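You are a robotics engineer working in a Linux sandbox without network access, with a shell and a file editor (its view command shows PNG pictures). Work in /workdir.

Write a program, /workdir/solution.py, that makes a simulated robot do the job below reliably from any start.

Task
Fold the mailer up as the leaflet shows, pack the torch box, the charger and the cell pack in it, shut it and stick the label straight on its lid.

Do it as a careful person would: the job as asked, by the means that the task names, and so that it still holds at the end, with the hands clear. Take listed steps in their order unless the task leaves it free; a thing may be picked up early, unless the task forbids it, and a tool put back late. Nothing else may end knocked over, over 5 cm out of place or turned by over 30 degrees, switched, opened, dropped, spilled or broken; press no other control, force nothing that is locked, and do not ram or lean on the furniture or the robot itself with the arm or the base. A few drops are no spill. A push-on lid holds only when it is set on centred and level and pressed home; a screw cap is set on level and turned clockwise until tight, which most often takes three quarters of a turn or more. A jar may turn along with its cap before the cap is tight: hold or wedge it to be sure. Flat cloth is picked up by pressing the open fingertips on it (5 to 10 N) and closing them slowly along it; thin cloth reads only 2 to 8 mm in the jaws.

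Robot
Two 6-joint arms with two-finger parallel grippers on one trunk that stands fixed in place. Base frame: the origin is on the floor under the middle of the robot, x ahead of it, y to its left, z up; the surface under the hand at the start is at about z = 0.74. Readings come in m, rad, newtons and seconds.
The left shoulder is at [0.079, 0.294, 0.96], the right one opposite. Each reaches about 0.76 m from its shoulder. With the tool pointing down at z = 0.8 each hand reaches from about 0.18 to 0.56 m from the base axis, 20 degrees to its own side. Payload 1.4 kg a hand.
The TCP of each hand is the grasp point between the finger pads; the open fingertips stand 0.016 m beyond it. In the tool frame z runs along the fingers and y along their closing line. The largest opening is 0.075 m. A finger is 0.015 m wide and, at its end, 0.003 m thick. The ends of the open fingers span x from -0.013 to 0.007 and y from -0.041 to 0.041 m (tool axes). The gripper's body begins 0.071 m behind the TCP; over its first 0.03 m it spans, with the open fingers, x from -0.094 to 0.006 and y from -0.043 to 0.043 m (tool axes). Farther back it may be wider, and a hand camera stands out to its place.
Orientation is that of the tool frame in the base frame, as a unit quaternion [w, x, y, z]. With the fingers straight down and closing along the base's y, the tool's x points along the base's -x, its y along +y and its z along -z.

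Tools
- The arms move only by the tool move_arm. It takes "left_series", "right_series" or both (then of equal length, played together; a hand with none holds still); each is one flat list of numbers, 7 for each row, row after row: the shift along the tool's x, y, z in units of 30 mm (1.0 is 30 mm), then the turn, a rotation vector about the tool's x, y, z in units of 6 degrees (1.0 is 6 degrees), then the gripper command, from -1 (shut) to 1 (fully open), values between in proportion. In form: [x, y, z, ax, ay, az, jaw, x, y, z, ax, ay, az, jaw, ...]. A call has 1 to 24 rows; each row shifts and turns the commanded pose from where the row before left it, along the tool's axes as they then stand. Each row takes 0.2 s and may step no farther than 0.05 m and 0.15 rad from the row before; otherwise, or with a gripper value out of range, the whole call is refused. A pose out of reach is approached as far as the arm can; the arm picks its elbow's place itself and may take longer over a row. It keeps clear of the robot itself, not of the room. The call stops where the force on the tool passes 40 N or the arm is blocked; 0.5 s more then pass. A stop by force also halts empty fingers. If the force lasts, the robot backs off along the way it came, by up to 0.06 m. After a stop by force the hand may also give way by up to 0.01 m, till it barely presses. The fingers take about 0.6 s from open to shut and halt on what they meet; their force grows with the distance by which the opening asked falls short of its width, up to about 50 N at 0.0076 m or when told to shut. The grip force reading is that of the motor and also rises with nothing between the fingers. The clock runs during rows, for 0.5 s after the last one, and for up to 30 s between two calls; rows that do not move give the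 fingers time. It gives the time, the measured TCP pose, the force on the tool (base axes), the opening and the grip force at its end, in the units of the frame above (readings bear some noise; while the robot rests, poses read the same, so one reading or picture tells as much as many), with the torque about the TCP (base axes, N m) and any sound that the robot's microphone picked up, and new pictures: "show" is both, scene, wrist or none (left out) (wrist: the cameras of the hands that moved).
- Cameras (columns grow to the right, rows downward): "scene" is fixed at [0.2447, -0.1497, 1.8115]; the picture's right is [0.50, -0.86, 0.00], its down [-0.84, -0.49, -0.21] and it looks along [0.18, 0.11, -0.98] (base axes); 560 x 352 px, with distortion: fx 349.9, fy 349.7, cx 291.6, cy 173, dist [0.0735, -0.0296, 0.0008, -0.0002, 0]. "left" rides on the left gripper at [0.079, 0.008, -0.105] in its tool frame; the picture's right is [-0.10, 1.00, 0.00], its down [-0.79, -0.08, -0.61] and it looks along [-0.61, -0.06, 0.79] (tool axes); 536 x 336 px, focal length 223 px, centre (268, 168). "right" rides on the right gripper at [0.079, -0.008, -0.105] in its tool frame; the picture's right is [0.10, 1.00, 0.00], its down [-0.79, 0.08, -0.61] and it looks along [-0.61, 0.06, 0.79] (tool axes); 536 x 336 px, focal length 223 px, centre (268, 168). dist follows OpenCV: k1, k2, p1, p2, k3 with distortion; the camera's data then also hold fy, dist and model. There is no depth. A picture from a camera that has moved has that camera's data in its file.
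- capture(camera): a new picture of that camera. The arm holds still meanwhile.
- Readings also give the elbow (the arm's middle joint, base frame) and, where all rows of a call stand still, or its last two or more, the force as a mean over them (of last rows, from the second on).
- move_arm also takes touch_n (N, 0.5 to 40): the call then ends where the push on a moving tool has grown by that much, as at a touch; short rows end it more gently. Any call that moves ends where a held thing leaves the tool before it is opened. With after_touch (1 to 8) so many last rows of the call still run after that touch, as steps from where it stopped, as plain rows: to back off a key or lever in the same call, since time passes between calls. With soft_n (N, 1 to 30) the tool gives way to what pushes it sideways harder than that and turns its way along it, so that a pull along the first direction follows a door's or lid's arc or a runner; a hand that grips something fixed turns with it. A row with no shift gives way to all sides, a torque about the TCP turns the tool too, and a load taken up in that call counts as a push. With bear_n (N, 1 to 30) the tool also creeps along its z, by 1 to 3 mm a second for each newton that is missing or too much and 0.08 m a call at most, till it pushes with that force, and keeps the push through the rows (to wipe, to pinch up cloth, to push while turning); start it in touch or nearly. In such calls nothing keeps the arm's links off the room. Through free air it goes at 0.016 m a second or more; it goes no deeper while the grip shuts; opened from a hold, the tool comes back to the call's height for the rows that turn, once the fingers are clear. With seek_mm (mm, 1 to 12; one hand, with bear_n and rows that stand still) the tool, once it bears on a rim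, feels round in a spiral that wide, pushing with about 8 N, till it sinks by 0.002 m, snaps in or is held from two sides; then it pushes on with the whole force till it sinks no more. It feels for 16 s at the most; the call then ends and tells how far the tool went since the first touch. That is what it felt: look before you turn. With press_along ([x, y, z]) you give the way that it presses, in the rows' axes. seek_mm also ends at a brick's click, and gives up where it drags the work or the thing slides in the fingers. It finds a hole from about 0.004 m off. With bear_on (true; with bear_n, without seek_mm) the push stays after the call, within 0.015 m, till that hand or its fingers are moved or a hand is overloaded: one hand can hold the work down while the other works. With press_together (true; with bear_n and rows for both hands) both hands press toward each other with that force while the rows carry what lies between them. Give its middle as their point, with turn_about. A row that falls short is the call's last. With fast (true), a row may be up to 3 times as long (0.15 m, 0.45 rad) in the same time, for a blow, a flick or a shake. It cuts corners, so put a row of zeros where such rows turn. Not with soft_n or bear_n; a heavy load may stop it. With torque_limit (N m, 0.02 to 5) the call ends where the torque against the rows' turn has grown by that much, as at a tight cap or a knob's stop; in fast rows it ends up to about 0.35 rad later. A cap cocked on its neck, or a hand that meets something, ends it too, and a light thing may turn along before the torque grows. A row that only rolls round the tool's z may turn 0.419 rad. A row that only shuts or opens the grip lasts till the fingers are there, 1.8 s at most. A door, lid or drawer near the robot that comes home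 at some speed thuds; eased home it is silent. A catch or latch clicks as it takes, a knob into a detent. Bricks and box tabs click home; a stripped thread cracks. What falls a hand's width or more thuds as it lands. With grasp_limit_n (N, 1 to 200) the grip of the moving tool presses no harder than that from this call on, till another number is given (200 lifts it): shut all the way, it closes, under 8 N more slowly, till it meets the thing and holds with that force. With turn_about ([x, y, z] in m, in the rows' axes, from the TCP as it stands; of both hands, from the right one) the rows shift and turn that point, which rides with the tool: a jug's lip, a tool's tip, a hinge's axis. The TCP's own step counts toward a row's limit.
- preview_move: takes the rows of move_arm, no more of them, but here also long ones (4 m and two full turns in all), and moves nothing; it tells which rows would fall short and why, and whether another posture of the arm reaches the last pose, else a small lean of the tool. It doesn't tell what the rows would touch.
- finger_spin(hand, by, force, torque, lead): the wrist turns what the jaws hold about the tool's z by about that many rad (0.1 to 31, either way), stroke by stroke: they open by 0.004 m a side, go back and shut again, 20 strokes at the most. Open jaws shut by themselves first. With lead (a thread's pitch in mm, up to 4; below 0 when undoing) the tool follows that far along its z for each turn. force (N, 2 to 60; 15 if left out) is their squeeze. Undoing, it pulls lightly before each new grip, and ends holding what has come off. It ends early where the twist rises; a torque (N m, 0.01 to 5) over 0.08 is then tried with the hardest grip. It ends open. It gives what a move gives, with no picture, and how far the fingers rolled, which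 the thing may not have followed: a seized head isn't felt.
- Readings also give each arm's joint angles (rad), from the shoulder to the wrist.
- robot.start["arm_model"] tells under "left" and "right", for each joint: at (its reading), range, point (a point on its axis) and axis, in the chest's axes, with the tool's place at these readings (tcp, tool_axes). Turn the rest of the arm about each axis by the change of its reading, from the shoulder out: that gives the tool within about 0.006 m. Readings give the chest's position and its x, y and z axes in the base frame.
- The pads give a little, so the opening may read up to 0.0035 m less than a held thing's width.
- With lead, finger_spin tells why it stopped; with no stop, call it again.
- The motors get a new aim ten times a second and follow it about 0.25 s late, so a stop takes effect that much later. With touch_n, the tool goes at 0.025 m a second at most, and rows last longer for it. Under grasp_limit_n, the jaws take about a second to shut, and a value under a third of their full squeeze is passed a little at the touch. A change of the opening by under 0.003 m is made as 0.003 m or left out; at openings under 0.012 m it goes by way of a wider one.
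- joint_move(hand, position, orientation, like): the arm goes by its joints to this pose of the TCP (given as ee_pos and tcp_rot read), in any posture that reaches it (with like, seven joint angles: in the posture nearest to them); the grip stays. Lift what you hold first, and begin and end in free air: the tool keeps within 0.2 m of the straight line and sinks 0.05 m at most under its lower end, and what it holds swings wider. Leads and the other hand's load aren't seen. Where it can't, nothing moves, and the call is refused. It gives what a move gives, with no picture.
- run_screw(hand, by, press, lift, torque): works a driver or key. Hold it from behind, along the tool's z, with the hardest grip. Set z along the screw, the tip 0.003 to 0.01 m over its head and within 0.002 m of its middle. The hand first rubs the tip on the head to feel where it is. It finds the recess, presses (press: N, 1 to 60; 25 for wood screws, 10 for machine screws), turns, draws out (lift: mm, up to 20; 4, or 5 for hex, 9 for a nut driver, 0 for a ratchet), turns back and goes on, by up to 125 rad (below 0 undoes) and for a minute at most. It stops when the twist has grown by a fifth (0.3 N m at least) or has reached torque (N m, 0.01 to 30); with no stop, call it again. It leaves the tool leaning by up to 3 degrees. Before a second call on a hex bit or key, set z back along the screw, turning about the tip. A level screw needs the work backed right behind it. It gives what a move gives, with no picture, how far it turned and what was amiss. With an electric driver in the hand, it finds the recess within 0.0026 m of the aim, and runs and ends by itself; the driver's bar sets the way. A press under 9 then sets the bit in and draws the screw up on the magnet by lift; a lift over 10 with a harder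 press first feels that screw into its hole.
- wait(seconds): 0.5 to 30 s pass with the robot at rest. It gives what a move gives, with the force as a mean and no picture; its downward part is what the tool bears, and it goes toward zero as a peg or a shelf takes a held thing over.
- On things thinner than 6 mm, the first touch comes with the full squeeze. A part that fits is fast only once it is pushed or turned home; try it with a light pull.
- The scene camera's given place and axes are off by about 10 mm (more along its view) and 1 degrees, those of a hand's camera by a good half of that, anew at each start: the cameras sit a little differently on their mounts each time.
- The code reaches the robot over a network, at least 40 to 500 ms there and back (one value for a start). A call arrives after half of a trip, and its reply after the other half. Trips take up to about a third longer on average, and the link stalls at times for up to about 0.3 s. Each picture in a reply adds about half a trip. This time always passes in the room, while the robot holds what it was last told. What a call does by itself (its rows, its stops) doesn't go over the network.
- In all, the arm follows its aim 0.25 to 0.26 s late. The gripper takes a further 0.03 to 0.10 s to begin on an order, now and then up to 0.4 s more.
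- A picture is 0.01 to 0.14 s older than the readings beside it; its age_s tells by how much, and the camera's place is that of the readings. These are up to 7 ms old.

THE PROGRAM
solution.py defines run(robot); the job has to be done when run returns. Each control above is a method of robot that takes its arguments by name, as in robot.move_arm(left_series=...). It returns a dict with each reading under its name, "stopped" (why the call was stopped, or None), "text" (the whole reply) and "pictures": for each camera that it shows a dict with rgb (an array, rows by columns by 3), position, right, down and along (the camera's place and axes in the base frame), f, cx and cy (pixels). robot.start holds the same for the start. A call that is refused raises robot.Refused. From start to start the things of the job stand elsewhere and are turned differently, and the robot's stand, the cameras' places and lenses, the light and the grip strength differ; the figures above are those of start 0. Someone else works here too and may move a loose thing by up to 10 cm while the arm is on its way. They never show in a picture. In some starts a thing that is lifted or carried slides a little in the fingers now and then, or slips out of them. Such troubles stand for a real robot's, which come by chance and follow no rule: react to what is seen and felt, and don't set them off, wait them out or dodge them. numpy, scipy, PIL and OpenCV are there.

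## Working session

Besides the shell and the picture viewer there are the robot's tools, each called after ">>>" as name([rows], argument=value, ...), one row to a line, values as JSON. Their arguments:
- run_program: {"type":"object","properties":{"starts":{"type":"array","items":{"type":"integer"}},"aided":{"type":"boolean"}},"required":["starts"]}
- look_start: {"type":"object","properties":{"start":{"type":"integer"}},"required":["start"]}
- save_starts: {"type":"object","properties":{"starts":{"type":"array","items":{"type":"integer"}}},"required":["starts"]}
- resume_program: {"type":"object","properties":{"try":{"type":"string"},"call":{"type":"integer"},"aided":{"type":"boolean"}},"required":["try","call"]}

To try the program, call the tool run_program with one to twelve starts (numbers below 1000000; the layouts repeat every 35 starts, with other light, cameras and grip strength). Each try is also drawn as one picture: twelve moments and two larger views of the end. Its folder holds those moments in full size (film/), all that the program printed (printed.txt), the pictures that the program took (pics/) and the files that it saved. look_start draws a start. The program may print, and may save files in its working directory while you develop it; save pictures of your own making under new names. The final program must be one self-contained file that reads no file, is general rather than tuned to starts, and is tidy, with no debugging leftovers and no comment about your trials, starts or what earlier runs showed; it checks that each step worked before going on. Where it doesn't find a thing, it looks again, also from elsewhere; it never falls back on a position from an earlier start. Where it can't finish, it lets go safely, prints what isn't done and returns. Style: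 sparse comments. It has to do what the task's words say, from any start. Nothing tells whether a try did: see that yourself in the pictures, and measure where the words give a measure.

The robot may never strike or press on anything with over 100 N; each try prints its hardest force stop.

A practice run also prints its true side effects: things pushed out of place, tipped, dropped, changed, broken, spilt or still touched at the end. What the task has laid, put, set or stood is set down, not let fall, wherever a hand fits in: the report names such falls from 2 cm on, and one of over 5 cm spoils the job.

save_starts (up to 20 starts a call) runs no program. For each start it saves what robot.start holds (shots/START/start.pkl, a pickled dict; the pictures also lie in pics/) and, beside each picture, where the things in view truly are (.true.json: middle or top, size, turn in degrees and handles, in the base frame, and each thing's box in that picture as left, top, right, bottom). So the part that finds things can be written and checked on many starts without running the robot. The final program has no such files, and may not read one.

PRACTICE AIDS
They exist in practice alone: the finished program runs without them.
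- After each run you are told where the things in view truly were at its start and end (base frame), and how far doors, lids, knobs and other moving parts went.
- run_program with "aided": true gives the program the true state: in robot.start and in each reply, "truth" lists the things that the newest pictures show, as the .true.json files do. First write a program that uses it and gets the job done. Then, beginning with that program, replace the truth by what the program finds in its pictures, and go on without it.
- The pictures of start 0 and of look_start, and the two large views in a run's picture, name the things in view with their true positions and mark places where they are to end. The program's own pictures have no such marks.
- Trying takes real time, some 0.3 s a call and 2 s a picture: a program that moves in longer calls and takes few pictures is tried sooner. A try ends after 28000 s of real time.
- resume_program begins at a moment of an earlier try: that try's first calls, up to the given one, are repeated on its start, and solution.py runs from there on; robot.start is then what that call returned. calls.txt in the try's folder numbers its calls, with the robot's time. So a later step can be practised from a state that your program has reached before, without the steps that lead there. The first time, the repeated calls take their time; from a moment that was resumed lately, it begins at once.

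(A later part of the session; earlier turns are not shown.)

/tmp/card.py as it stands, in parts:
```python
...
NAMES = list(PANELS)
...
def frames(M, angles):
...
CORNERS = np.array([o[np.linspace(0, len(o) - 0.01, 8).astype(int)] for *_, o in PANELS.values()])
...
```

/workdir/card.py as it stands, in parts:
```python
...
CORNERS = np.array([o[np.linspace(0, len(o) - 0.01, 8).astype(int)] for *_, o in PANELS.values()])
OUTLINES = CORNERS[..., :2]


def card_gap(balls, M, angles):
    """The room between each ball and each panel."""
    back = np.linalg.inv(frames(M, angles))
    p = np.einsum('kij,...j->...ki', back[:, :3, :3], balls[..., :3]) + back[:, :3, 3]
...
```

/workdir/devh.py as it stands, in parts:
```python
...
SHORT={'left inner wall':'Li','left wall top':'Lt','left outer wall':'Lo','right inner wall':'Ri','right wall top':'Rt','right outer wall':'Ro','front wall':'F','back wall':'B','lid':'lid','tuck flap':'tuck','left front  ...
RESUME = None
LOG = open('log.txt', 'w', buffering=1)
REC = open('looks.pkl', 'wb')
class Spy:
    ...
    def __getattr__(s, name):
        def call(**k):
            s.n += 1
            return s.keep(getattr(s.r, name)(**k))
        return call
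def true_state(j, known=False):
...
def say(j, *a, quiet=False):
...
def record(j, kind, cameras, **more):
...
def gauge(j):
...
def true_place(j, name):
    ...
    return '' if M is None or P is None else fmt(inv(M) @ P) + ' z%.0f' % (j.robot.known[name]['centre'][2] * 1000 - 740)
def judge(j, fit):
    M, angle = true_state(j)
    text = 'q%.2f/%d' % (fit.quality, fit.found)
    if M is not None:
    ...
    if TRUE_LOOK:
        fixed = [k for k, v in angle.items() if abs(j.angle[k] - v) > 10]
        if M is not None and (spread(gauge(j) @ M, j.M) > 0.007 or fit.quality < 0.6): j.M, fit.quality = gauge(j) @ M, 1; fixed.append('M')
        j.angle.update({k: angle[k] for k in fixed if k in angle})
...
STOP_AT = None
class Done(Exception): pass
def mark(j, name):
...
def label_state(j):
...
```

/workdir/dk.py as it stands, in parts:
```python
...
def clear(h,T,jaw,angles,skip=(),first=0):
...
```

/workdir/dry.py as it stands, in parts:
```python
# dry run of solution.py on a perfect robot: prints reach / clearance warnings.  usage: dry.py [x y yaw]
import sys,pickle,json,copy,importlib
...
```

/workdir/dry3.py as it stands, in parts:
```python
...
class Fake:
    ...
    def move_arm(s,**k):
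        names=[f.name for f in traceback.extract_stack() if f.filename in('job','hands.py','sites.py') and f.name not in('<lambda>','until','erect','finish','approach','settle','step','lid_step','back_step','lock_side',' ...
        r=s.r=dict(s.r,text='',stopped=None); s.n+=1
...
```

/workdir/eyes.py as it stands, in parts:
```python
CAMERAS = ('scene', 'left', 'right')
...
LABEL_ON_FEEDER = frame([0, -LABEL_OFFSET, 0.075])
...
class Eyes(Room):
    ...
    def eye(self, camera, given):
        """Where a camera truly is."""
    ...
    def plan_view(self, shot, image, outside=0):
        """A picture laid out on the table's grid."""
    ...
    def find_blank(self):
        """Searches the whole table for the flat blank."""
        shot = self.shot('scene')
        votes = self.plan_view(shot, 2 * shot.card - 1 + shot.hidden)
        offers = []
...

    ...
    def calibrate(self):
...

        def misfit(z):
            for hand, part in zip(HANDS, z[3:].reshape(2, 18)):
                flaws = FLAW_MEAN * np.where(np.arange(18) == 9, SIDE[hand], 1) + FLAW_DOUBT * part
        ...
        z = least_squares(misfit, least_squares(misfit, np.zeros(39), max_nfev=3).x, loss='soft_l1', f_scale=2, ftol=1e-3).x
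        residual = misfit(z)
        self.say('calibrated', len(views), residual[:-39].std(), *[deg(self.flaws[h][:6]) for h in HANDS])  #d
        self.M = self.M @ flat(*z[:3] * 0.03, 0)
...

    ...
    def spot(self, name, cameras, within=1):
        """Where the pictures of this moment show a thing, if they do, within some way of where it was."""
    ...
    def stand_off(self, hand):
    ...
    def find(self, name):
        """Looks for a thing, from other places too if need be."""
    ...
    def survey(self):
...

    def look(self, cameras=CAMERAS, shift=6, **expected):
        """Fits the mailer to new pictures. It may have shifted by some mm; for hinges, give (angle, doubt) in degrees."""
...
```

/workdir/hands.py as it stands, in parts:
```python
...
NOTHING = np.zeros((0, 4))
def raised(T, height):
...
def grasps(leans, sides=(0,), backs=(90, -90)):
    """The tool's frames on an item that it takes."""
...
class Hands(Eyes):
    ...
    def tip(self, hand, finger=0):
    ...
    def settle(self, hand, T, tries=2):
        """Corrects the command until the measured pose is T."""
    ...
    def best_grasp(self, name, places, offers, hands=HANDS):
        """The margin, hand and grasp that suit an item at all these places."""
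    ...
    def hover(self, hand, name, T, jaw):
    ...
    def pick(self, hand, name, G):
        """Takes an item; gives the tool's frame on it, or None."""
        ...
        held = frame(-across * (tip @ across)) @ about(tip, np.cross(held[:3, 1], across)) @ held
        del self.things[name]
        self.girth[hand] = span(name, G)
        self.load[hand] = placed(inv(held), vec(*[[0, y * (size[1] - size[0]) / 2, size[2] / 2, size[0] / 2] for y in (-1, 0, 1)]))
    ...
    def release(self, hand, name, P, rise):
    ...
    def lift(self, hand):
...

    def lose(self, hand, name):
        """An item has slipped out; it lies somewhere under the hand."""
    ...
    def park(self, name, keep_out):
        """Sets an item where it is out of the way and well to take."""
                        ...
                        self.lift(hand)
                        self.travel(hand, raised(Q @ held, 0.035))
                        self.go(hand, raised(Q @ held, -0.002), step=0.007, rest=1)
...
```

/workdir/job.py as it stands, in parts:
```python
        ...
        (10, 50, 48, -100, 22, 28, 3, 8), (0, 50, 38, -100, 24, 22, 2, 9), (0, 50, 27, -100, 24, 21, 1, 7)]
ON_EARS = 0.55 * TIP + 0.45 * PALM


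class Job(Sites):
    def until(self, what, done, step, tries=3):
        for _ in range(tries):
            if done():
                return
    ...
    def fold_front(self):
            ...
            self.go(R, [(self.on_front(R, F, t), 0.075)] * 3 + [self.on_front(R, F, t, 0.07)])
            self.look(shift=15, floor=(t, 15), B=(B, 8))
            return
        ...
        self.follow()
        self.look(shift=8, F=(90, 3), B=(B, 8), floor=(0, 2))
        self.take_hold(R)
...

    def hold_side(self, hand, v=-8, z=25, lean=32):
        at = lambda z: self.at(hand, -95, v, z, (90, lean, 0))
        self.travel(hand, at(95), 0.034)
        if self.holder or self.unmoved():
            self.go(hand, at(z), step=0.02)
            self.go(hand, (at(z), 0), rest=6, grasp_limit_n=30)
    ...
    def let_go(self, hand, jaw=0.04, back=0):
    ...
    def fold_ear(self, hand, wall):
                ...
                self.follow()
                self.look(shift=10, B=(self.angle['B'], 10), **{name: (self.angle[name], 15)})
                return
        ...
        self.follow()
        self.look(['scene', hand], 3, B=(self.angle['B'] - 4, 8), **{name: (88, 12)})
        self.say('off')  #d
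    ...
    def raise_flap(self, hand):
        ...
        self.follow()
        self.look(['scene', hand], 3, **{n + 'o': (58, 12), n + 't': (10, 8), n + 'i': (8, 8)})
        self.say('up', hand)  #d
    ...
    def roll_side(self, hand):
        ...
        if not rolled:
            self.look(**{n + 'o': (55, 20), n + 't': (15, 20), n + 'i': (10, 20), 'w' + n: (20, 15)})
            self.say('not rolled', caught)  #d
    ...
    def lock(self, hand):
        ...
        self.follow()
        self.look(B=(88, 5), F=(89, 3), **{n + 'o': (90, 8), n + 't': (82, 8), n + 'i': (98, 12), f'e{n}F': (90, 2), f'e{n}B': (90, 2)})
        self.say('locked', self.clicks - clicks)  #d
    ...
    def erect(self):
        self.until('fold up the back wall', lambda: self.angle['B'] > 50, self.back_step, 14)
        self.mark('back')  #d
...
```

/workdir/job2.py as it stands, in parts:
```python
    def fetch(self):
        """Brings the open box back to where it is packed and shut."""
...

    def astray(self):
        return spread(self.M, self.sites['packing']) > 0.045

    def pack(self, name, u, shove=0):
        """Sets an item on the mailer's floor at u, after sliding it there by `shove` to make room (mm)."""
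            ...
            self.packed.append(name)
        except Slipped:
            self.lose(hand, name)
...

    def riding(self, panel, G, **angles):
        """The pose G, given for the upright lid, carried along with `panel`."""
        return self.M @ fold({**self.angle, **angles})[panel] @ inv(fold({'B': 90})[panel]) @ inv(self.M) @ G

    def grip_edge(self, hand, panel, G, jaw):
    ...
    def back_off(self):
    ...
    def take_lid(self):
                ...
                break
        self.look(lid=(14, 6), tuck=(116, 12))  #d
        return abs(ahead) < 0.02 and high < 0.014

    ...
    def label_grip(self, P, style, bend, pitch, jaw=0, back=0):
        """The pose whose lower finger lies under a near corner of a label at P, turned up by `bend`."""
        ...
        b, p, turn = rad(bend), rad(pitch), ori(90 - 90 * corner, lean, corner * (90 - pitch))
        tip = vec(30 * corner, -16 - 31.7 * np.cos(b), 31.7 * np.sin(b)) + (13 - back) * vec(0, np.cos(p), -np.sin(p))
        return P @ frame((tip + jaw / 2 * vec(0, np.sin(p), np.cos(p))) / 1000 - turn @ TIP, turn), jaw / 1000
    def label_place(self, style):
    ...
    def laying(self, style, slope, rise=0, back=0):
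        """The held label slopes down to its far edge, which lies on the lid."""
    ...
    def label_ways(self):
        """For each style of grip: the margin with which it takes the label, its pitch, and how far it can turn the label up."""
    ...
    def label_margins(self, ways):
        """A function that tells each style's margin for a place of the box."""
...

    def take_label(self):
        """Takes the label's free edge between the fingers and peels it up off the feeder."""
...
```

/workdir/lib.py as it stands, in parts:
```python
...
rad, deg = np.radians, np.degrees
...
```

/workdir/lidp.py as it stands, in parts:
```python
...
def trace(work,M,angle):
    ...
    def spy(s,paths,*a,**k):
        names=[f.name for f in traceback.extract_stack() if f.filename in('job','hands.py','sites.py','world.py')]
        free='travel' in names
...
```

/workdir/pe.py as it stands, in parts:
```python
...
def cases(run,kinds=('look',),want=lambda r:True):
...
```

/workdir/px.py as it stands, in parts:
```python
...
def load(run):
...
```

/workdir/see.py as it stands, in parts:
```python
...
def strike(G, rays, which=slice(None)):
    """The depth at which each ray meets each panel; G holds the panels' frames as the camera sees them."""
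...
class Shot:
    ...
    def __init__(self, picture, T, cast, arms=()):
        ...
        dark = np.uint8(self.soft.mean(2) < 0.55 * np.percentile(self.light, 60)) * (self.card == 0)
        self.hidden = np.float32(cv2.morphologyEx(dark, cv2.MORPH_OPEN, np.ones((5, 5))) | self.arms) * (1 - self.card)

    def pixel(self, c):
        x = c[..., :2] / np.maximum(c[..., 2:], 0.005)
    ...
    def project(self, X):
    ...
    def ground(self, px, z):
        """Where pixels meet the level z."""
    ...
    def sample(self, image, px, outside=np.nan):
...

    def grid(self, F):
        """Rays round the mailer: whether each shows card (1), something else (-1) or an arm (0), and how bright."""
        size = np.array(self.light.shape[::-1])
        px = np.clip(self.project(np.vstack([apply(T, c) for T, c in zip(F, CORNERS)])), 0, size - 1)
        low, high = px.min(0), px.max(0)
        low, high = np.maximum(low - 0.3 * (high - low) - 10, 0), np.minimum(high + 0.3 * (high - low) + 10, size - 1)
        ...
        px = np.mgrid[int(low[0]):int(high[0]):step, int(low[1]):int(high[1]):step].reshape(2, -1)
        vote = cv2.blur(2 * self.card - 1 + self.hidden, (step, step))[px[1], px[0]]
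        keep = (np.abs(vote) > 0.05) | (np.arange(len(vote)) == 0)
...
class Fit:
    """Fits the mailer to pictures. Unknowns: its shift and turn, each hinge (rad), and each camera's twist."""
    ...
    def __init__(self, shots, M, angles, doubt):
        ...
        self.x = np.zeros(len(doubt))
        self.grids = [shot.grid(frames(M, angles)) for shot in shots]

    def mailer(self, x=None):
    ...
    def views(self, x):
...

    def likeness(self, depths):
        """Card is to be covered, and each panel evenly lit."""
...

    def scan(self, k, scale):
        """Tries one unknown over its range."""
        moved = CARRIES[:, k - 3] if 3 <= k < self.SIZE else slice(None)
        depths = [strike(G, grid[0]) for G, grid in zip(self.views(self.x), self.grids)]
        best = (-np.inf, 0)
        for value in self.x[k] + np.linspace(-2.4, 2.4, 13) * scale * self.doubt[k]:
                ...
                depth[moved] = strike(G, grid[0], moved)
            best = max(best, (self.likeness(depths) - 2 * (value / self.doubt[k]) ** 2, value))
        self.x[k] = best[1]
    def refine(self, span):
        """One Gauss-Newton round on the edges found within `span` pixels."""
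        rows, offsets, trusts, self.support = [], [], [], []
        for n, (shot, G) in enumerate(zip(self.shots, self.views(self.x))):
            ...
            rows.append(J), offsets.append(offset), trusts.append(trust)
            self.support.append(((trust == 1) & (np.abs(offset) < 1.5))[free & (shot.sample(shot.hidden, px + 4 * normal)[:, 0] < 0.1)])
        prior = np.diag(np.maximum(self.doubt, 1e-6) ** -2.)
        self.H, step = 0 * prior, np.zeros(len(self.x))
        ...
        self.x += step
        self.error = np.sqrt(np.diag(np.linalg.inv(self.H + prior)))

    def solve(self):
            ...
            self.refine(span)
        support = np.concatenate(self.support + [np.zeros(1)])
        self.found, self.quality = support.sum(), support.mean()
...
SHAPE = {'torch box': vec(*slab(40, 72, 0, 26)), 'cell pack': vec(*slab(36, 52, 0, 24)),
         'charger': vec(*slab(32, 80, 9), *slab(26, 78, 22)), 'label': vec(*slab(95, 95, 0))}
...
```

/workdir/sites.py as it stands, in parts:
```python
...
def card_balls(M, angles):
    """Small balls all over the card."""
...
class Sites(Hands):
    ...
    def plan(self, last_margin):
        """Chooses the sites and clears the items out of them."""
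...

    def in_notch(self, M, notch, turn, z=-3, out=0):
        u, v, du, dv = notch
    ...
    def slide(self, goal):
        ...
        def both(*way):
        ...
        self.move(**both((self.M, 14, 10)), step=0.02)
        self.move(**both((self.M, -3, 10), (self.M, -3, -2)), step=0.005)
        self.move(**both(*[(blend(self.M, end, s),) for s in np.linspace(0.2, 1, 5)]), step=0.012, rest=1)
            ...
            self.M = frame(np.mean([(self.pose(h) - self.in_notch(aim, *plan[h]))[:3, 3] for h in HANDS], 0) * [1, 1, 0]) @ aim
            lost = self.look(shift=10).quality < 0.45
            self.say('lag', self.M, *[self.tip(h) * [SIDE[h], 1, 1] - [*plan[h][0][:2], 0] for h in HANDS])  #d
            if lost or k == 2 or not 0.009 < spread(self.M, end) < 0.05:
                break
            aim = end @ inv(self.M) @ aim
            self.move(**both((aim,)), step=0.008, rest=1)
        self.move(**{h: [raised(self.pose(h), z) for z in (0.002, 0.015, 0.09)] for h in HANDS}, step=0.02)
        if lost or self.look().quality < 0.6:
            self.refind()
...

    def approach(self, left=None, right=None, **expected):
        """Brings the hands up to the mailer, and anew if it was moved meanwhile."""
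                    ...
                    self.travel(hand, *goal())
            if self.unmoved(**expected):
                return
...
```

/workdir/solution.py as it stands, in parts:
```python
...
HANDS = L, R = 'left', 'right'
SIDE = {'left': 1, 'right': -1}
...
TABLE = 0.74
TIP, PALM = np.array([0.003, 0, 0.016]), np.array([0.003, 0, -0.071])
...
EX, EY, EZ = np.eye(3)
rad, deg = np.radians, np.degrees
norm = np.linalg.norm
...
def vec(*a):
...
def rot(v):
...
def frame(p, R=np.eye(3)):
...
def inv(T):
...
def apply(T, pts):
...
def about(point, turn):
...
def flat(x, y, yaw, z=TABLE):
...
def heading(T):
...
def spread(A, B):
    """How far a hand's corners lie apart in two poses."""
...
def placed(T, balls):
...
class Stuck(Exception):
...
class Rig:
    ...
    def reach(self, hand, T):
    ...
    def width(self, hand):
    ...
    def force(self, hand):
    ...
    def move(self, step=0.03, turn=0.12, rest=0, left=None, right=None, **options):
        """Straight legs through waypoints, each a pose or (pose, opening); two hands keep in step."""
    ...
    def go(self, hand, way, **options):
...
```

View /workdir/v/a.png

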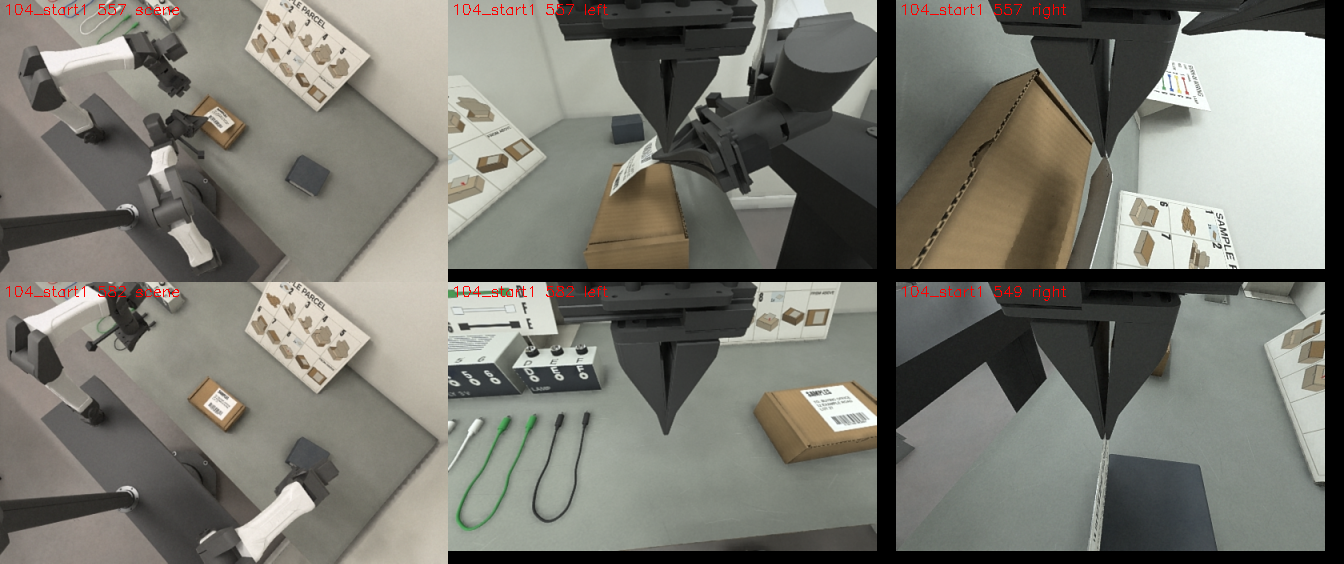

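```bash
cd /workdir && python - <<'E'
import re
def sub(f, a, b, n=1):
    s=open(f).read(); assert s.count(a)>=1, (f,a); assert n==0 or s.count(a)==n, (f,a,s.count(a)); open(f,'w').write(s.replace(a,b))
def between(f, a, b, new):
    s=open(f).read(); i=s.index(a); j=s.index(b,i) if b else len(s); open(f,'w').write(s[:i]+new+s[j:])
# ---- see.py
sub('see.py', '''    def grid(self, F):
        """Rays round the mailer: whether each shows card (1), something else (-1) or an arm (0), and how bright."""
        size = np.array(self.light.shape[::-1])
        px = np.clip(self.project(np.vstack([apply(T, c) for T, c in zip(F, CORNERS)])), 0, size - 1)
''','''    def grid(self, points):
        """Rays round some points: whether each shows card (1), something else (-1) or an arm (0), and how bright."""
        size = np.array(self.light.shape[::-1])
        px = np.clip(self.project(points.reshape(-1, 3)), 0, size - 1)
''')
sub('see.py', "vote = cv2.blur(2 * self.card - 1 + self.hidden, (step, step))", "vote = cv2.blur(self.votes, (step, step))")
sub('see.py', "| self.arms) * (1 - self.card)\n", "| self.arms) * (1 - self.card)\n        self.votes = 2 * self.card - 1 + self.hidden\n")
sub('see.py', "self.grids = [shot.grid(frames(M, angles)) for shot in shots]", "self.grids = [shot.grid(corners_of(M, angles)) for shot in shots]")
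between('see.py', "    def likeness(self, depths):", "    def scan(", '''    @staticmethod
    def likeness(depths, grids, evenness=0.6):
        """Card is to be covered, and each panel evenly lit."""
        total = 0
        for depth, (_, vote, light) in zip(depths, grids):
            hit = np.isfinite(depth.min(0))
            on = hit & (vote > 0.7)
            panel, light = depth[:, on].argmin(0), light[on]
            mean = np.bincount(panel, light, len(NAMES)) / np.maximum(np.bincount(panel, None, len(NAMES)), 1)
            total += vote[hit].sum() - evenness * np.minimum((light - mean[panel]) ** 2 / 0.09, 1).sum()
        return total

    def depths(self, grids):
        return [strike(G, grid[0]) for G, grid in zip(self.views(self.x), grids)]

    def merit(self, grids):
        """The log odds by which fits to the same pictures are compared."""
        return 0.03 * self.likeness(self.depths(grids), grids, 0.13) + self.tally @ [-0.17, 0.083, -0.04, 0.106]

''')
sub('see.py', "        depths = [strike(G, grid[0]) for G, grid in zip(self.views(self.x), self.grids)]\n        best = (-np.inf, 0)", "        depths, best = self.depths(self.grids), (-np.inf, 0)")
sub('see.py', "self.likeness(depths) - 2", "self.likeness(depths, self.grids) - 2")
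sub('see.py', "rows, offsets, trusts, self.support = [], [], [], []", "rows, offsets, trusts, self.tally = [], [], [], np.zeros(4)")
between('see.py', "            self.support.append(", "        prior = np.diag", '''            kind = 2 * free + ((trust > 0) & (np.abs(offset) < 1.5))
            self.tally += np.bincount(kind[shot.sample(shot.hidden, px + 4 * normal)[:, 0] < 0.1], minlength=4)
''')
sub('see.py', "        self.error = np.sqrt(np.diag(np.linalg.inv(self.H + prior)))\n", "")
between('see.py', "        support = np.concatenate(self.support", "        return self\n", "        self.found, self.quality = self.tally[3], self.tally[3] / (self.tally[2:].sum() + 1)\n")
sub('card.py', "OUTLINES = CORNERS[..., :2]\n", '''OUTLINES = CORNERS[..., :2]


def corners_of(M, angles):
    return np.array([apply(T, corners) for T, corners in zip(frames(M, angles), CORNERS)])
''')
# ---- eyes.py
sub('eyes.py', "self.plan_view(shot, 2 * shot.card - 1 + shot.hidden)", "self.plan_view(shot, shot.votes)")
sub('eyes.py', "        residual = misfit(z)\n        self.say('calibrated', len(views), residual[:-39].std(),", "        misfit(z)\n        self.say('calibrated', len(views), misfit(z)[:-39].std(),")
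between('eyes.py', "    def look(self,", None, '''    def search(self, shot, angles):
        """Where the scene picture best shows the mailer, within some 0.15 m and 55 degrees of where it was."""
        middle, offers = shot.project(self.M[:3, 3]), []
        near = np.uint8(norm(np.indices(shot.light.shape)[::-1].T - middle, axis=-1).T < 50)
        for yaw in rad(np.arange(-54, 55, 6)):
            mask = np.zeros((241, 241), np.float32)
            for px in shot.project(corners_of(self.M @ flat(0, 0, yaw, 0), angles)):
                cv2.fillConvexPoly(mask, np.int32(np.round(px - middle + 120)), 1)
            _, score, _, px = cv2.minMaxLoc(cv2.filter2D(shot.votes, -1, mask, borderType=cv2.BORDER_CONSTANT), near)
            offers.append((score - 20 * abs(yaw), *shot.ground(px, TABLE)[0, :2], heading(self.M) + yaw))
        return flat(*max(offers)[1:])

    def look(self, cameras=CAMERAS, shift=6, spare=None, otherwise=None, **expected):
        """Fits the mailer to new pictures, and tells how well. It may have shifted by some mm; hinges are expected at
        (angle, doubt) degrees, but may have stayed or lie `otherwise`. In doubt, the hand `spare` gets out of the view."""
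        shots = [self.shot(camera) for camera in cameras]
        hoped = {**self.angle, **{name: angle for name, (angle, _) in expected.items()}}
        if otherwise is None:
            otherwise = {name: self.angle[name] for name in expected if abs(self.angle[name] - hoped[name]) > 22}
        guesses = [({**hoped, **{k: hoped[k] + share * (v - hoped[k]) for k, v in otherwise.items()}}, odds)
                   for share, odds in ((0, 1.5), (1, 0), (0.5, -1.5))[:3 if otherwise else 1]]
        hinges = [rad(expected[name][1] if name in expected else 3 * (abs(hoped[name]) > 3)) for name in NAMES]
        eyes = [[0.0005] * 3 + [0.001] * 3 if shot.far else [0.0015] * 3 + [0.006] * 3 for shot in shots]
        self.record('look', cameras, shift=shift, expected=expected, otherwise=otherwise)  #d

        def fitted(M, angles, shift):
            return Fit(shots, M, angles, np.r_[vec(1, 1, 7) * shift / 1000, hinges, np.ravel(eyes)]).solve()
        fits = [(fitted(self.M, angles, shift), odds) for angles, odds in guesses]
        if max(fit.quality for fit, _ in fits) < 0.42:
            fits += [(fitted(self.search(shots[0], angles), angles, 8), odds - 4) for angles, odds in guesses[:2]]
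        grids = [shot.grid(np.array([corners_of(*fit.mailer()) for fit, _ in fits])) for shot in shots]
        (top, best), *others = sorted(((fit.merit(grids) + odds, fit) for fit, odds in fits), key=lambda f: -f[0])
        M, angles = best.mailer()
        lead = min([top - merit for merit, fit in others if any(abs(fit.mailer()[1][k] - angles[k]) > 15 for k in otherwise)] + [99])
        if spare and (lead < 4 or best.quality < 0.42):
            self.say('in doubt', lead)  #d
            self.stand_off(spare)
            return self.look(CAMERAS, shift, None, otherwise, **expected)
        self.M, self.angle = M, angles
        self.judge(best, lead, len(fits))  #d
        if self.holder and best.quality > 0.5:
            self.grip = inv(self.M) @ self.pose(self.holder)
        return best.quality
''')
sub('devh.py', "def judge(j, fit):\n    M, angle = true_state(j)\n    text = 'q%.2f/%d' % (fit.quality, fit.found)", "def judge(j, fit, lead, n):\n    M, angle = true_state(j)\n    text = 'q%.2f' % fit.quality + (' lead %.0f/%d' % (lead, n) if n > 1 else '')")
sub('devh.py', "(spread(gauge(j) @ M, j.M) > 0.007 or fit.quality < 0.6): j.M, fit.quality = gauge(j) @ M, 1; fixed.append('M')", "spread(gauge(j) @ M, j.M) > 0.012: j.M, fit.quality = gauge(j) @ M, 1; fixed.append('M')")
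sub('devh.py', "fixed = [k for k, v in angle.items() if abs(j.angle[k] - v) > 10]", "fixed = [k for k, v in angle.items() if abs(j.angle[k] - v) > 18]")
sub('devh.py', "            s.n += 1\n", "            s.n += 1\n            if s.time > BUDGET: raise Done('budget')\n")
sub('devh.py', "RESUME = None\n", "RESUME = None\nBUDGET = 1400\n")
sub('devh.py', "class Done(Exception): pass", "class Done(BaseException): pass")
# ---- sites.py
sub('sites.py', "def in_notch(self, M, notch, turn, z=-3, out=0):", "def in_notch(self, M, notch, turn, z=-9, out=0):")
sub('sites.py', "self.move(**both((self.M, -3, 10), (self.M, -3, -2)), step=0.005)", "self.move(**both((self.M, -9, 10), (self.M, -9, -2)), step=0.005)")
between('sites.py', "            lost = self.look(shift=10).quality < 0.45", "            aim = end @", '''            self.look(shift=10)
            self.say('lag', self.M, *[self.tip(h) * [SIDE[h], 1, 1] - [*plan[h][0][:2], 0] for h in HANDS])  #d
            caged = all(norm((self.pose(h) - self.in_notch(self.M, *plan[h]))[:2, 3]) < 0.03 for h in HANDS)
            if k == 2 or not (caged and 0.009 < spread(self.M, end) < 0.05):
                break
''')
between('sites.py', "        if lost or self.look().quality < 0.6:", "    def approach(", '''        if self.look() < 0.5:
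            for hand in HANDS:
                self.stand_off(hand)
            self.find_blank()
        self.say('slid', end)  #d

    def unmoved(self):
        """Whether the mailer still lies where the hands were sent to."""
        before = self.M
        self.look()
        return spread(before, self.M) < 0.015

''')
sub('sites.py', "def approach(self, left=None, right=None, **expected):", "def approach(self, left=None, right=None):")
sub('sites.py', "if self.unmoved(**expected):", "if self.unmoved():")
# ---- job.py
sub('job.py', "self.look(shift=8, F=(90, 3), B=(B, 8), floor=(0, 2))", "self.look(shift=8, otherwise={}, F=(90, 3), B=(B, 8), floor=(0, 2))")
sub('job.py', "self.look(shift=15, floor=(t, 15), B=(B, 8))", "self.look(shift=15, otherwise={'floor': 0}, floor=(t, 15), B=(B, 8))")
sub('job.py', "self.look(['scene', hand], 3, B=(self.angle['B'] - 4, 8), **{name: (88, 12)})", "self.look(['scene', hand], 3, hand, B=(self.angle['B'] - 4, 8), **{name: (88, 12)})")
sub('job.py', "self.look(shift=10, B=(self.angle['B'], 10), **{name: (self.angle[name], 15)})", "self.look(CAMERAS, 10, hand, B=(self.angle['B'], 10), **{name: (self.angle[name], 15)})")
sub('job.py', "self.look(['scene', hand], 3, **{n + 'o': (58, 12), n + 't': (10, 8), n + 'i': (8, 8)})", "self.look(['scene', hand], 3, **{n + 'o': (58, 12)}, **{n + p: (max(self.angle[n + p], 9), 8) for p in 'ti'})")
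sub('job.py', "self.look(**{n + 'o': (55, 20), n + 't': (15, 20), n + 'i': (10, 20), 'w' + n: (20, 15)})", "self.look(otherwise=sprung(n), **{n + 'o': (55, 20), n + 't': (15, 20), n + 'i': (10, 20), 'w' + n: (20, 15)})")
sub('job.py', "        self.look(B=(88, 5), F=(89, 3), **{n + 'o': (90, 8), n + 't': (82, 8), n + 'i': (98, 12), f'e{n}F': (90, 2), f'e{n}B': (90, 2)})",
 "        hinges = {n + 'o': (90, 8), n + 't': (82, 8), n + 'i': (98, 12), f'e{n}F': (90, 2), f'e{n}B': (90, 2)}\n        self.look(otherwise=sprung(n) if self.clicks < clicks + 2 else {}, B=(88, 5), F=(89, 3), **hinges)")
sub('job.py', "\n\nclass Job(Sites):\n", '''

def sprung(side):
    """A side flap's hinges when it has been rolled in and has sprung open again."""
    return {side + 'o': 52, side + 't': 41, side + 'i': 70}


class Job(Sites):
''')
sub('job.py', "self.back_step, 14)", "self.back_step, 20)")
sub('job.py', '''    def hold_side(self, hand, v=-8, z=25, lean=32):
        at = lambda z: self.at(hand, -95, v, z, (90, lean, 0))
''','''    def hold_side(self, hand, v=-8, z=25, lean=32):
        at = lambda z: self.at(hand, -95, v, z, (90, lean, 0))
        while lean > 10 and min(self.reach(hand, at(z)), self.reach(hand, at(95))) < 0.002:
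            lean -= 7
''')
# ---- hands.py
sub('hands.py', "        del self.things[name]\n", "        self.taken = name, self.things.pop(name), held\n")
between('hands.py', "                        self.travel(hand, raised(Q @ held, 0.035))", "                    except Slipped:", "                        self.set_down(hand, name, Q, held)\n")
sub('hands.py', "    def lose(self, hand, name):", '''    def set_down(self, hand, name, P, held):
        self.travel(hand, raised(P @ held, 0.035))
        self.go(hand, raised(P @ held, -0.002), step=0.007, rest=1)
        self.release(hand, name, P, 0.05)

    def lose(self, hand, name):''')
# ---- job2.py
between('job2.py', "    def pack(self, name, u, shove=0):", "    def riding(", '''    def in_box(self, T, height):
        return (np.abs(apply(inv(self.M), T[:3, 3])) < [0.08, 0.05, height]).all()

    def lower_in(self, hand, T, shove):
        """Lowers the held item to T (the hand's pose in the mailer's frame) and slides it in from the right by `shove`."""
        above = lambda: frame(self.M[:3, 0] * shove + EZ * 0.08) @ self.M @ T
        self.approach(**{hand: lambda: (above(), 0)})
        self.settle(hand, above())
        self.go(hand, raised(self.cmd[hand], -0.068), step=0.015)
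        if shove:
            self.go(hand, frame(-self.M[:3, 0] * shove) @ self.cmd[hand], step=0.008)
        self.go(hand, raised(self.cmd[hand], -0.015), step=0.005, rest=1)
        self.say('put', hand)  #d
        if not self.in_box(self.pose(hand), 0.055):
            self.go(hand, raised(self.pose(hand), 0.03), step=0.015)

    def pack(self, name, u, shove):
        """Sets an item on the mailer's floor at u."""
        if spread(self.M, self.sites['packing']) > 0.045:
            self.fetch()
        if self.in_box(self.find(name), 0.01):
            self.packed.append(name)
            return
        margin, hand, G = self.best_grasp(name, [self.things[name]], grasps((35, 30, 40)))
        if margin < 0.002:
            self.park(name, card_balls(self.M, self.angle) + [0, 0, 0, 0.03])
            _, hand, G = self.best_grasp(name, [self.things[name]], grasps((35, 30, 40)))
        held = self.pick(hand, name, G)
        if held is None:
            return
        place = flat(u, 0.005, np.pi * (G[1, 0] > 0), 0.003)
        try:
            self.lift(hand)
            self.until(f'get the {name} into the box', lambda: self.in_box(self.pose(hand), 0.055), lambda: self.lower_in(hand, place @ held, shove))
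            self.release(hand, name, self.M @ place, 0.085)
            self.record('packed', CAMERAS, name=name)  #d
            self.say('at', self.true_place(name))  #d
            self.packed.append(name)
        except Slipped:
            self.lose(hand, name)
        self.stand_off(hand)

''')
between('job2.py', "    def astray(self):", "    def in_box(", "")
sub('job2.py', "        self.look(lid=(14, 6), tuck=(116, 12))  #d\n", "")
sub('job2.py', "+ (13 - back) * vec", "+ (16 - back) * vec")
between('job2.py', "    def take_label(self):", None, '''    def peel(self, P):
        """Draws the gripped edge up and back over the label, rocking it, until the label gives; true if it does."""
        T = self.cmd[R]
        pose = lambda ahead, up, roll: frame(P[:3, :3] @ [0, ahead, up]) @ about(apply(T, TIP), P[:3, 1] * rad(roll)) @ T
        for ahead, up in ((0.012, 0.014), (0.022, 0.02), (0.032, 0.025), (0.04, 0.03)):
            way = [pose(0, 0.005, 0), pose(ahead / 2, up / 2, 8), pose(ahead, up, -8), pose(ahead, up, 0)]
            self.insist(right=[U for U in way if self.reach(R, U) > 0.002] or [pose(0, up, 0)], step=0.004, turn=0.06, rest=2)
            risen = (apply(self.pose(R), TIP) - apply(T, TIP))[2]
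            self.say('peel', up, risen, self.force(R), self.label_state())  #d
            if up > 0.015 and risen > up - 0.007:
                self.insist(right=[pose(0.012, 0.045, 0), pose(0, 0.07, 0), pose(0, 0.1, 0)], step=0.006)
                return True
        self.insist(right=[T, (T, 0.02), T, T @ frame(-EZ * 0.05)], step=0.006)
        return False

    def take_label(self):
        """Takes the label's free edge between the fingers and peels it off the feeder; gives the style of grip, or None."""
        label = lambda: self.things['feeder'] @ LABEL_ON_FEEDER
        self.find('feeder')
        ways = self.label_ways()
        margins = self.label_margins(ways)(self.M)
        style = max(margins, key=margins.get)
        _, pitch, top = ways[style]
        self.say('label', style, pitch, top, margins[style])  #d
        at = lambda *a: self.label_grip(label(), style, *a)
        jaw = min(18 + 16 * np.tan(rad(pitch)) + 12 / np.cos(rad(pitch)), 75)
        if not self.hover(R, 'feeder', at(-14, pitch, jaw)[0], jaw / 1000):
            return None
        self.go(R, at(-14, pitch, jaw, 30), step=0.015)
        self.settle(R, at(-14, pitch, jaw, 30)[0])
        off = self.cmd[R] @ inv(at(-14, pitch, jaw, 30)[0])
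        shifted = lambda *way: [(off @ T, w) for T, w in (at(*a) for a in way)]
        self.go(R, shifted((-14, pitch, jaw)), step=0.01, rest=1)
        self.say('under', apply(inv(label()) @ self.pose(R), TIP) * 1000, apply(inv(label()) @ at(-14, pitch, jaw)[0], TIP) * 1000, self.label_state())  #d
        self.go(R, shifted(*[(b, pitch, jaw) for b in np.linspace(0, pitch, 4)]), step=0.005, rest=1)
        self.go(R, shifted(*[(pitch, pitch, w) for w in np.linspace(jaw, 0, 7)]), step=0.005, rest=3, grasp_limit_n=200)
        self.go(R, shifted(*[(p, p) for p in np.linspace(pitch, top, 5)]), step=0.005, rest=1)
        self.say('gripped', self.width(R), self.label_state())  #d
        return style if self.peel(label()) else None

    def see_label(self, P):
        """The shift and turn, from P, of the label that the scene picture shows over the lid; None if it shows none."""
        shot, step = self.shot('scene'), 0.0015
        px = shot.project(apply(P, np.dstack([*np.mgrid[-55:56, -55:56] * step, np.zeros((111, 111))])))
        table = np.median(self.plan_view(shot, shot.light)[self.bare])
        white = np.clip(5 * (shot.light / table - 1.05), 0, 1) * np.clip(2 - 8 * np.abs(shot.hue), 0, 1) * (1 - shot.hidden)
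        votes, offers = shot.sample(white - np.clip(6 * shot.hue - 0.8, 0, 1) * (1 - shot.hidden), px, 0), []
        for yaw in rad(np.arange(-24, 25)):
            mask = np.zeros((89, 89), np.uint8)
            square = (SHAPE['label'][[0, 1, 3, 2]] @ rot(EZ * yaw).T)[:, 1::-1] / step + 44
            cv2.fillConvexPoly(mask, np.int32(16 * square), 255, cv2.LINE_AA, 4)
            _, score, _, (j, i) = cv2.minMaxLoc(cv2.matchTemplate(votes, np.float32(mask), cv2.TM_CCORR))
            offers.append((score / mask.sum(), (i - 11) * step, (j - 11) * step, yaw))
        score, *place = max(offers)
        self.record('label', CAMERAS, P=P)  #d
        self.say('seen', score, flat(*place), self.label_state())  #d
        return flat(*place, 0) if score > 0.25 else None

    def lay_label(self, style):
        """Lays the label on from its far edge, pins it with the other hand, lets go and presses it down all over."""
        def press(u, v, z, force=0):
            u, v, _ = apply(inv(self.M) @ self.label_place(style), [u / 1000, v / 1000, 0]) * 1000
            return self.at(L, u, v, z, (90, 5, -28), 0, (0, 0, -force))
        flat_grip = self.label_grip(np.eye(4), style, 0, 0)[0]
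        self.load[R] = placed(inv(flat_grip), vec(*[[u, v, 0, 0.008] for u in (-0.045, 0, 0.045) for v in (-0.045, 0, 0.045)]))
        self.approach(left=lambda: (self.at(L, -140, -40, 200, (0, 30, 0)), 0), right=lambda: (self.laying(style, 22, 40), 0))
        self.settle(R, self.laying(style, 22, 40))
        off, P = self.cmd[R] @ inv(self.laying(style, 22, 40)), self.label_place(style)
        slip = self.see_label(self.pose(R) @ inv(flat_grip) @ about(-EY * 0.03, -EX * SAG))
        self.load[R] = NOTHING
        if slip is None and self.spot('feeder', ['scene'], 0.14) is not None:
            return
        if slip is not None and (norm(slip[:2, 3]) > 0.005 or abs(heading(slip)) > 0.05):
            off = off @ P @ inv(slip) @ inv(P)
        self.go(R, off @ self.laying(style, 22, 15), step=0.01)
        self.go(R, [off @ self.laying(style, a) for a in (22, 15, 8, 2)], step=0.004, rest=2)
        self.say(self.label_state())  #d
        self.travel(L, press(-25, 28, 100))
        self.go(L, [press(-25, 28, 75), press(-25, 28, 64), press(-25, 28, 64, 10)], step=0.008, rest=2)
        self.go(R, (off @ self.laying(style, 2, 6), 0.014), rest=3)
        self.go(R, [off @ self.laying(style, 2, *a) for a in ((3, 31), (45, 33))], step=0.006)
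        self.go(L, [press(-25, 28, 64), press(-25, 28, 80)], step=0.01)
        self.stand_off(R)
        self.say(self.label_state())  #d
        for u, v in ((0, 32), (32, 32), (32, 0), (0, 0), (-32, 0), (-32, -32), (0, -32), (32, -32)):
            self.go(L, [press(u, v, 80), press(u, v, 64), press(u, v, 64, 10), press(u, v, 64, 10), press(u, v, 64), press(u, v, 80)], step=0.012)
        self.stand_off(L)
        self.look()
        self.stuck_at = self.see_label(self.label_place(style))

    def label_step(self):
        style = self.take_label()
        if style:
            self.lay_label(style)

    def prepare(self):
        self.survey()
        self.mark('survey')  #d
        margins = self.label_margins(self.label_ways())
        self.plan(lambda M: max(margins(M).values()))
        self.mark('parked')  #d

    def fill(self):
        self.fetch()
        self.packed = []
        for name, u, shove in (('torch box', -0.036, 0), ('charger', -0.01, 0.025), ('cell pack', 0.037, 0)):
            self.until('pack the ' + name, lambda: name in self.packed, lambda: self.pack(name, u, shove), 6)
        self.mark('packed')  #d

    def shut(self):
        self.until('shut the lid', lambda: self.angle['lid'] > 84, self.lid_step, 14)
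        self.back_off()
        self.stand_off(L)
        self.mark('shut')  #d

    def stick(self):
        self.until('stick the label on', lambda: self.stuck_at is not None, self.label_step, 5)
        self.mark('label')  #d
        if abs(heading(self.stuck_at)) > rad(10):
            raise Stuck('the label sticks askew')

    def clear_off(self):
        """Sets down what is carried, lets go of the mailer and takes the hands away."""
        for hand in HANDS:
            try:
                if self.girth[hand]:
                    self.set_down(hand, *self.taken)
                self.load[hand] = NOTHING
                if spread(self.pose(hand), aside(hand)) > 0.03:
                    self.let_go(hand, max(self.width(hand), 0.03))
                    self.stand_off(hand)
            except (Stuck, Slipped, self.robot.Refused):
                print(f'The {hand} hand may not be clear.')


def run(robot):
    job = Job(robot)
    job.robot = Spy(robot)  #d
    steps = [('find the things', job.prepare), ('fold up the mailer', job.erect), ('pack the three items', job.fill),
             ('shut the lid', job.shut), ('stick the label straight on', job.stick)]
    for k, (_, step) in enumerate(steps):
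        try:
            step()
        except Done: return print('budget')  #d
        except Exception as trouble:
            print(traceback.format_exc(limit=-3), file=LOG)  #d
            print(f'Stopped: {trouble}. Not done:', '; '.join(what for what, _ in steps[k:]))
            break
    job.clear_off()
''')
sub('job.py', "class Job(Sites):\n", "class Job(Sites):\n    backed, stuck_at = False, None\n\n")
sub('job.py', "ON_EARS = 0.55 * TIP + 0.45 * PALM\n", "ON_EARS = 0.55 * TIP + 0.45 * PALM\nSAG = rad(11)\n")
E
cat > final.py <<'E'
# builds the self-contained program: python final.py [out]
import sys,ast,re
out=[]
for f in 'lib card see world eyes hands sites job job2'.split():
    for l in open(f+'.py').read().splitlines():
        if l.endswith('#d'): continue
        if l.endswith('#D'): l=l[4:-2].rstrip()
        out.append(l)
s=re.sub(r'\n{4,}','\n\n\n','\n'.join(out))+'\n'
ast.parse(s); open(sys.argv[1] if len(sys.argv)>1 else 'solution.py','w').write(s); print(len(out),'lines')
E
python final.py v/final.py; python -m pyflakes v/final.py 2>&1 | head; cat dry3.py | head -70
```

```text
2144 lines
python3.13: No module named pyflakes
# kinematic dry run of the whole job on the layouts: python dry3.py 1 2 3
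exec(open('tp.py').read().split("if __name__")[0])
exec(compile(open('job.py').read()+open('job2.py').read(),'job','exec'))
import traceback, collections
RESTS=[]; _forcing=forcing
def forcing(hand,T,force,point):
    C=_forcing(hand,T,force,point); base=next((r for c,r in RESTS[::-1] if np.allclose(c,T,atol=1e-6)),T); RESTS.append((C,base)); del RESTS[:-60]; return C
class Fake:
    truth={}
    def __init__(s,st):
        s.start=st; s.r=dict(st); s.low=collections.defaultdict(lambda:1); s.n=0; s.rows=0
        s.cmd={h:frame(st[h+'_ee_pos'],Rot.from_quat(np.roll(st[h+'_tcp_rot'],-1)).as_matrix()) for h in HANDS}
    def move_arm(s,**k):
        names=[f.name for f in traceback.extract_stack() if f.filename in('job','hands.py','sites.py') and f.name not in('<lambda>','until','erect','finish','approach','settle','step','lid_step','back_step','lock_side','fold_ears')]
        r=s.r=dict(s.r,text='',stopped=None); s.n+=1
        for h in HANDS:
            rows=np.reshape(k.get(h+'_series',[]),(-1,7)); s.rows+=len(rows)
            for row in rows:
                s.cmd[h]=s.cmd[h]@twist(np.r_[row[:3]*.03,rad(row[3:6]*6)])
                key=(names[0] if names else '?',h[0]); s.low[key]=min(s.low[key],s.j.reach(h,s.cmd[h]))
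            if len(rows):
                if spread(s.cmd[h],s.j.cmd[h])>.002: print('LAG',names,h,spread(s.cmd[h],s.j.cmd[h]))
                T=next((b for c,b in RESTS[::-1] if spread(c,s.cmd[h])<.001),s.cmd[h])
                T=raised(T,max(0,TABLE-apply(T,TIP)[2]))
                w=(row[6]+1)*.0375
                if w==0 and ('grasp_limit_n' in k or r[h+'_width']<.06 and s.grip.get(h)):
                    if 'grasp_limit_n' in k: s.grip[h]=s.item if 'pick' in names else .009 if {'lock','hold_side'}&set(names) else .0026
                    w=s.grip[h]
                else: s.grip[h]=0
                r[h+'_width']=w; r[h+'_ee_pos']=T[:3,3]; r[h+'_tcp_rot']=np.roll(Rot.from_matrix(T[:3,:3]).as_quat(),1)
                if 'lock' in names and k.get('grasp_limit_n')==10 and norm((s.cmd[h]-T)[:3,3])>.075: r['text']='heard: click, click'
        return r
    grip={}
    def wait(s,**k): return s.r
class Dry(Job):
    def look(s,cameras=None,shift=0,unless=(),**e):
        s.angle.update({k:v[0] for k,v in e.items()}); return type('F',(),dict(quality=1))
    def find(s,n): return s.things[n]
    def spot(s,n,*a): return s.things[n]
    def pick(s,h,n,G): s.robot.item=span(n,G); return Job.pick(s,h,n,G)
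    def say(s,*a,**k):
        if a[0]=='ROUTE': print('ROUTE',a[1][0],'%.0f'%(a[2]*1000),[f.name for f in traceback.extract_stack() if f.filename=='job'][-1:],end=' ')
        if a[0]=='label': print('label',a[1:4],'%.0f'%(a[4]*1000),end=' ')
    variant=(6,3,40)
    hinge_z=mark=record=true_place=off=label_state=lambda *a,**k:None
if __name__=='__main__':
  for i in map(int,sys.argv[1:]):
    k=setup(i); j=Dry(Fake(k.robot.start)); j.robot.j=j; t=time.process_time()
    for a in 'foot things M angle wall level bare'.split(): setattr(j,a,getattr(k,a))
    print(i,end=' ')
    try:
        for h in HANDS: j.stand_off(h)
        j.prepare(); j.erect(); j.finish()
    except Stuck as e: print('STUCK',e,end=' ')
    print({'%s.%s'%k:round(v*1000) for k,v in j.robot.low.items() if v<.003},'calls',j.robot.n,'rows',j.robot.rows,'cpu %.0f'%(time.process_time()-t),flush=True)
```

```bash
cd /workdir && cat > lk.py <<'E'
exec(open('pe.py').read())
for _f in ('world.py','eyes.py','hands.py','sites.py'): exec(compile(open(_f).read(),_f,'exec'))
exec(compile(open('job.py').read()+open('job2.py').read(),'job','exec'))
class Off(Job):
    def __init__(s,r):
        s.r,s.M,s.angle,s.holder,s.things=r,r['M'],dict(r['angle']),None,r['things']
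        s.bare=pickle.load(open(f"runs/{r['run']}/"+('ck_survey.pkl' if os.path.exists(f"runs/{r['run']}/ck_survey.pkl") else 'ck_shut.pkl'),'rb'))[2]['bare']
    def shot(s,c): return s.r['shots'][s.r['cams'].index(c)]
    def pose(s,h): return s.r['poses'][h]
    def record(s,*a,**k): pass
    def judge(s,fit,lead,n): s.lead,s.n=lead,n
    def say(s,*a,**k): s.said=a
    def label_state(s): return ''
def short(P): return '(%.0f %.0f %.1f)'%(*P[:2,3]*1000,deg(heading(P)))
if __name__=='__main__':
    for run,style in (('104_start1',(-1,0)),('108_start10',(-1,-10))):
        for r in cases(run,('label',)):
            j=Off(r); fg=j.label_grip(np.eye(4),style,0,0,0,3)[0]
            for P in (j.pose(R)@inv(fg)@about(-EY*.03,-EX*SAG), j.label_place(style)):
                if norm(P[:2,3]-j.M[:2,3])<.08:
                    t=time.time(); j.see_label(P); k=r['known']['label']; print(run,r['call'],'%.2f'%j.said[1],short(j.said[2]),'true',short(inv(P)@r['g']@flat(*k['centre'][:2],rad(k['yaw']),k['centre'][2])),'%.2fs'%(time.time()-t))
    for run in ('105_start6','105_start11','105_start2','105_start4'):
        for r in cases(run,want=lambda r:r['tM'] is not None and spread(r['tM'],r['M'])>.03):
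            j=Off(r); t=time.time(); q=j.look(r['cams'],r['shift'],**r['expected']); print(run,r['call'],short(inv(r['tM'])@r['M']),'->',short(inv(r['tM'])@j.M),'q%.2f'%q,j.n,'%.1fs'%(time.time()-t))
    rng=np.random.default_rng(0)
    for r in list(cases('108_start10'))[::5]+list(cases('105_start12',want=lambda r:150<r['call']<380))[::5]:
        if r['tM'] is None or len(r['cams'])<3: continue
        j=Off(r); j.angle.update(r['ta']); j.M=r['tM']@flat(*rng.uniform(-.07,.07,2),rng.uniform(-.5,.5),0); M=j.M; q=j.look(); print(r['run'],r['call'],short(inv(r['tM'])@M),'->',short(inv(r['tM'])@j.M),'q%.2f'%q,j.n)
E
python lk.py
```

```text
104_start1 537 -0.95 (-16 16 -24.0) true (397 23 8.0) 0.06s
104_start1 549 -0.95 (8 16 -24.0) true (401 5 9.0) 0.06s
104_start1 561 0.78 (0 5 -1.0) true (1 1 -2.6) 0.04s
104_start1 561 0.45 (-6 16 -10.0) true (-0 3 -3.1) 0.04s
104_start1 582 0.88 (-2 5 1.0) true (-0 4 -0.1) 0.04s
108_start10 471 -0.93 (16 16 24.0) true (296 134 27.4) 0.04s
108_start10 479 -0.93 (16 16 24.0) true (294 143 25.4) 0.04s
108_start10 492 -0.91 (-16 -16 14.0) true (292 131 21.7) 0.04s
108_start10 492 -0.87 (-16 -16 -12.0) true (292 143 25.3) 0.04s
108_start10 513 -0.94 (16 16 24.0) true (292 143 25.3) 0.04s
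105_start6 122 (44 -21 -11.2) -> (1 -0 0.5) q0.80 2 0.8s
105_start6 139 (2 -25 -12.8) -> (-0 -1 -0.5) q0.82 1 0.4s
105_start6 145 (-1 -44 -21.1) -> (0 0 -0.4) q0.78 2 0.9s
105_start6 151 (-5 -42 -28.9) -> (-2 2 0.3) q0.79 2 0.9s
105_start6 168 (-11 -34 -24.6) -> (-0 0 -0.2) q0.76 2 0.9s
105_start6 185 (-14 -29 -24.0) -> (1 -0 -0.6) q0.86 2 0.8s
105_start6 201 (3 -13 -15.4) -> (1 0 0.1) q0.75 1 0.3s
105_start6 205 (-5 -28 -30.9) -> (2 0 -0.1) q0.71 2 0.8s
105_start6 209 (-32 -31 -43.3) -> (1 1 -0.1) q0.79 2 0.8s
105_start6 226 (-25 5 -15.7) -> (1 1 0.2) q0.80 2 0.9s
105_start6 230 (5 20 -11.5) -> (-0 0 -0.7) q0.83 1 0.3s
105_start6 251 (-14 -9 -15.2) -> (-2 -0 0.0) q0.85 1 0.3s
105_start6 255 (-19 -14 -16.5) -> (-2 -1 0.3) q0.81 1 0.3s
105_start6 259 (-19 -16 -17.0) -> (-1 -1 -0.7) q0.83 1 0.3s
105_start6 311 (-11 -13 10.4) -> (-1 -0 -0.2) q0.84 1 0.6s
105_start11 81 (-43 26 -22.0) -> (0 -0 0.8) q0.81 2 0.9s
105_start11 98 (12 22 -14.0) -> (-1 -1 -0.0) q0.86 2 0.9s
105_start11 102 (30 35 -23.1) -> (-1 -2 -0.1) q0.84 2 0.9s
105_start11 108 (30 46 -31.1) -> (-0 -2 0.5) q0.81 2 0.9s
105_start11 130 (18 7 -14.1) -> (1 -1 0.2) q0.84 1 0.4s
105_start11 134 (23 8 -14.4) -> (1 -1 0.6) q0.83 1 0.4s
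105_start2 70 (-13 21 16.8) -> (0 1 0.3) q0.78 1 0.3s
105_start2 74 (-25 31 23.3) -> (1 0 0.2) q0.81 2 0.8s
105_start2 79 (-33 35 27.1) -> (-0 -0 0.3) q0.81 2 0.8s
105_start2 133 (-10 -12 11.4) -> (-1 -0 0.2) q0.80 1 0.5s
105_start4 87 (7 -20 9.1) -> (1 -2 0.7) q0.79 1 0.5s
105_start4 105 (5 -27 10.8) -> (1 -1 -0.0) q0.85 1 0.3s
105_start4 109 (20 -53 22.6) -> (2 -1 0.9) q0.84 1 0.4s
105_start4 113 (42 -77 33.5) -> (2 -1 0.5) q0.87 2 0.9s
105_start4 134 (-14 15 11.9) -> (-1 -1 0.5) q0.84 1 0.3s
105_start4 138 (-18 18 13.1) -> (-1 -1 0.2) q0.82 1 0.3s
105_start4 159 (-8 14 11.2) -> (0 -1 0.5) q0.85 1 0.4s
105_start4 163 (-10 17 12.1) -> (1 -1 0.1) q0.86 1 0.4s
105_start4 179 (7 21 18.6) -> (1 -1 -0.0) q0.87 1 0.3s
105_start4 183 (-5 36 29.3) -> (1 -1 -0.2) q0.86 2 0.9s
105_start4 187 (-24 47 37.9) -> (0 -2 0.4) q0.85 2 0.9s
105_start4 208 (-18 20 10.6) -> (0 -1 0.0) q0.86 1 0.3s
105_start4 212 (-25 26 14.3) -> (-0 -1 -0.1) q0.87 1 0.3s
105_start4 265 (-9 -14 11.9) -> (-1 -0 0.5) q0.80 1 0.6s
108_start10 363 (19 -32 -26.3) -> (-0 0 0.2) q0.86 2
108_start10 408 (-68 44 23.6) -> (-0 1 0.2) q0.71 2
108_start10 454 (15 32 2.5) -> (4 4 0.5) q0.77 1
105_start12 152 (61 44 -28.5) -> (1 -2 -0.4) q0.85 2
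105_start12 252 (50 -65 13.2) -> (3 0 0.0) q0.77 2
105_start12 296 (-45 51 2.4) -> (2 -0 -0.4) q0.83 2
```

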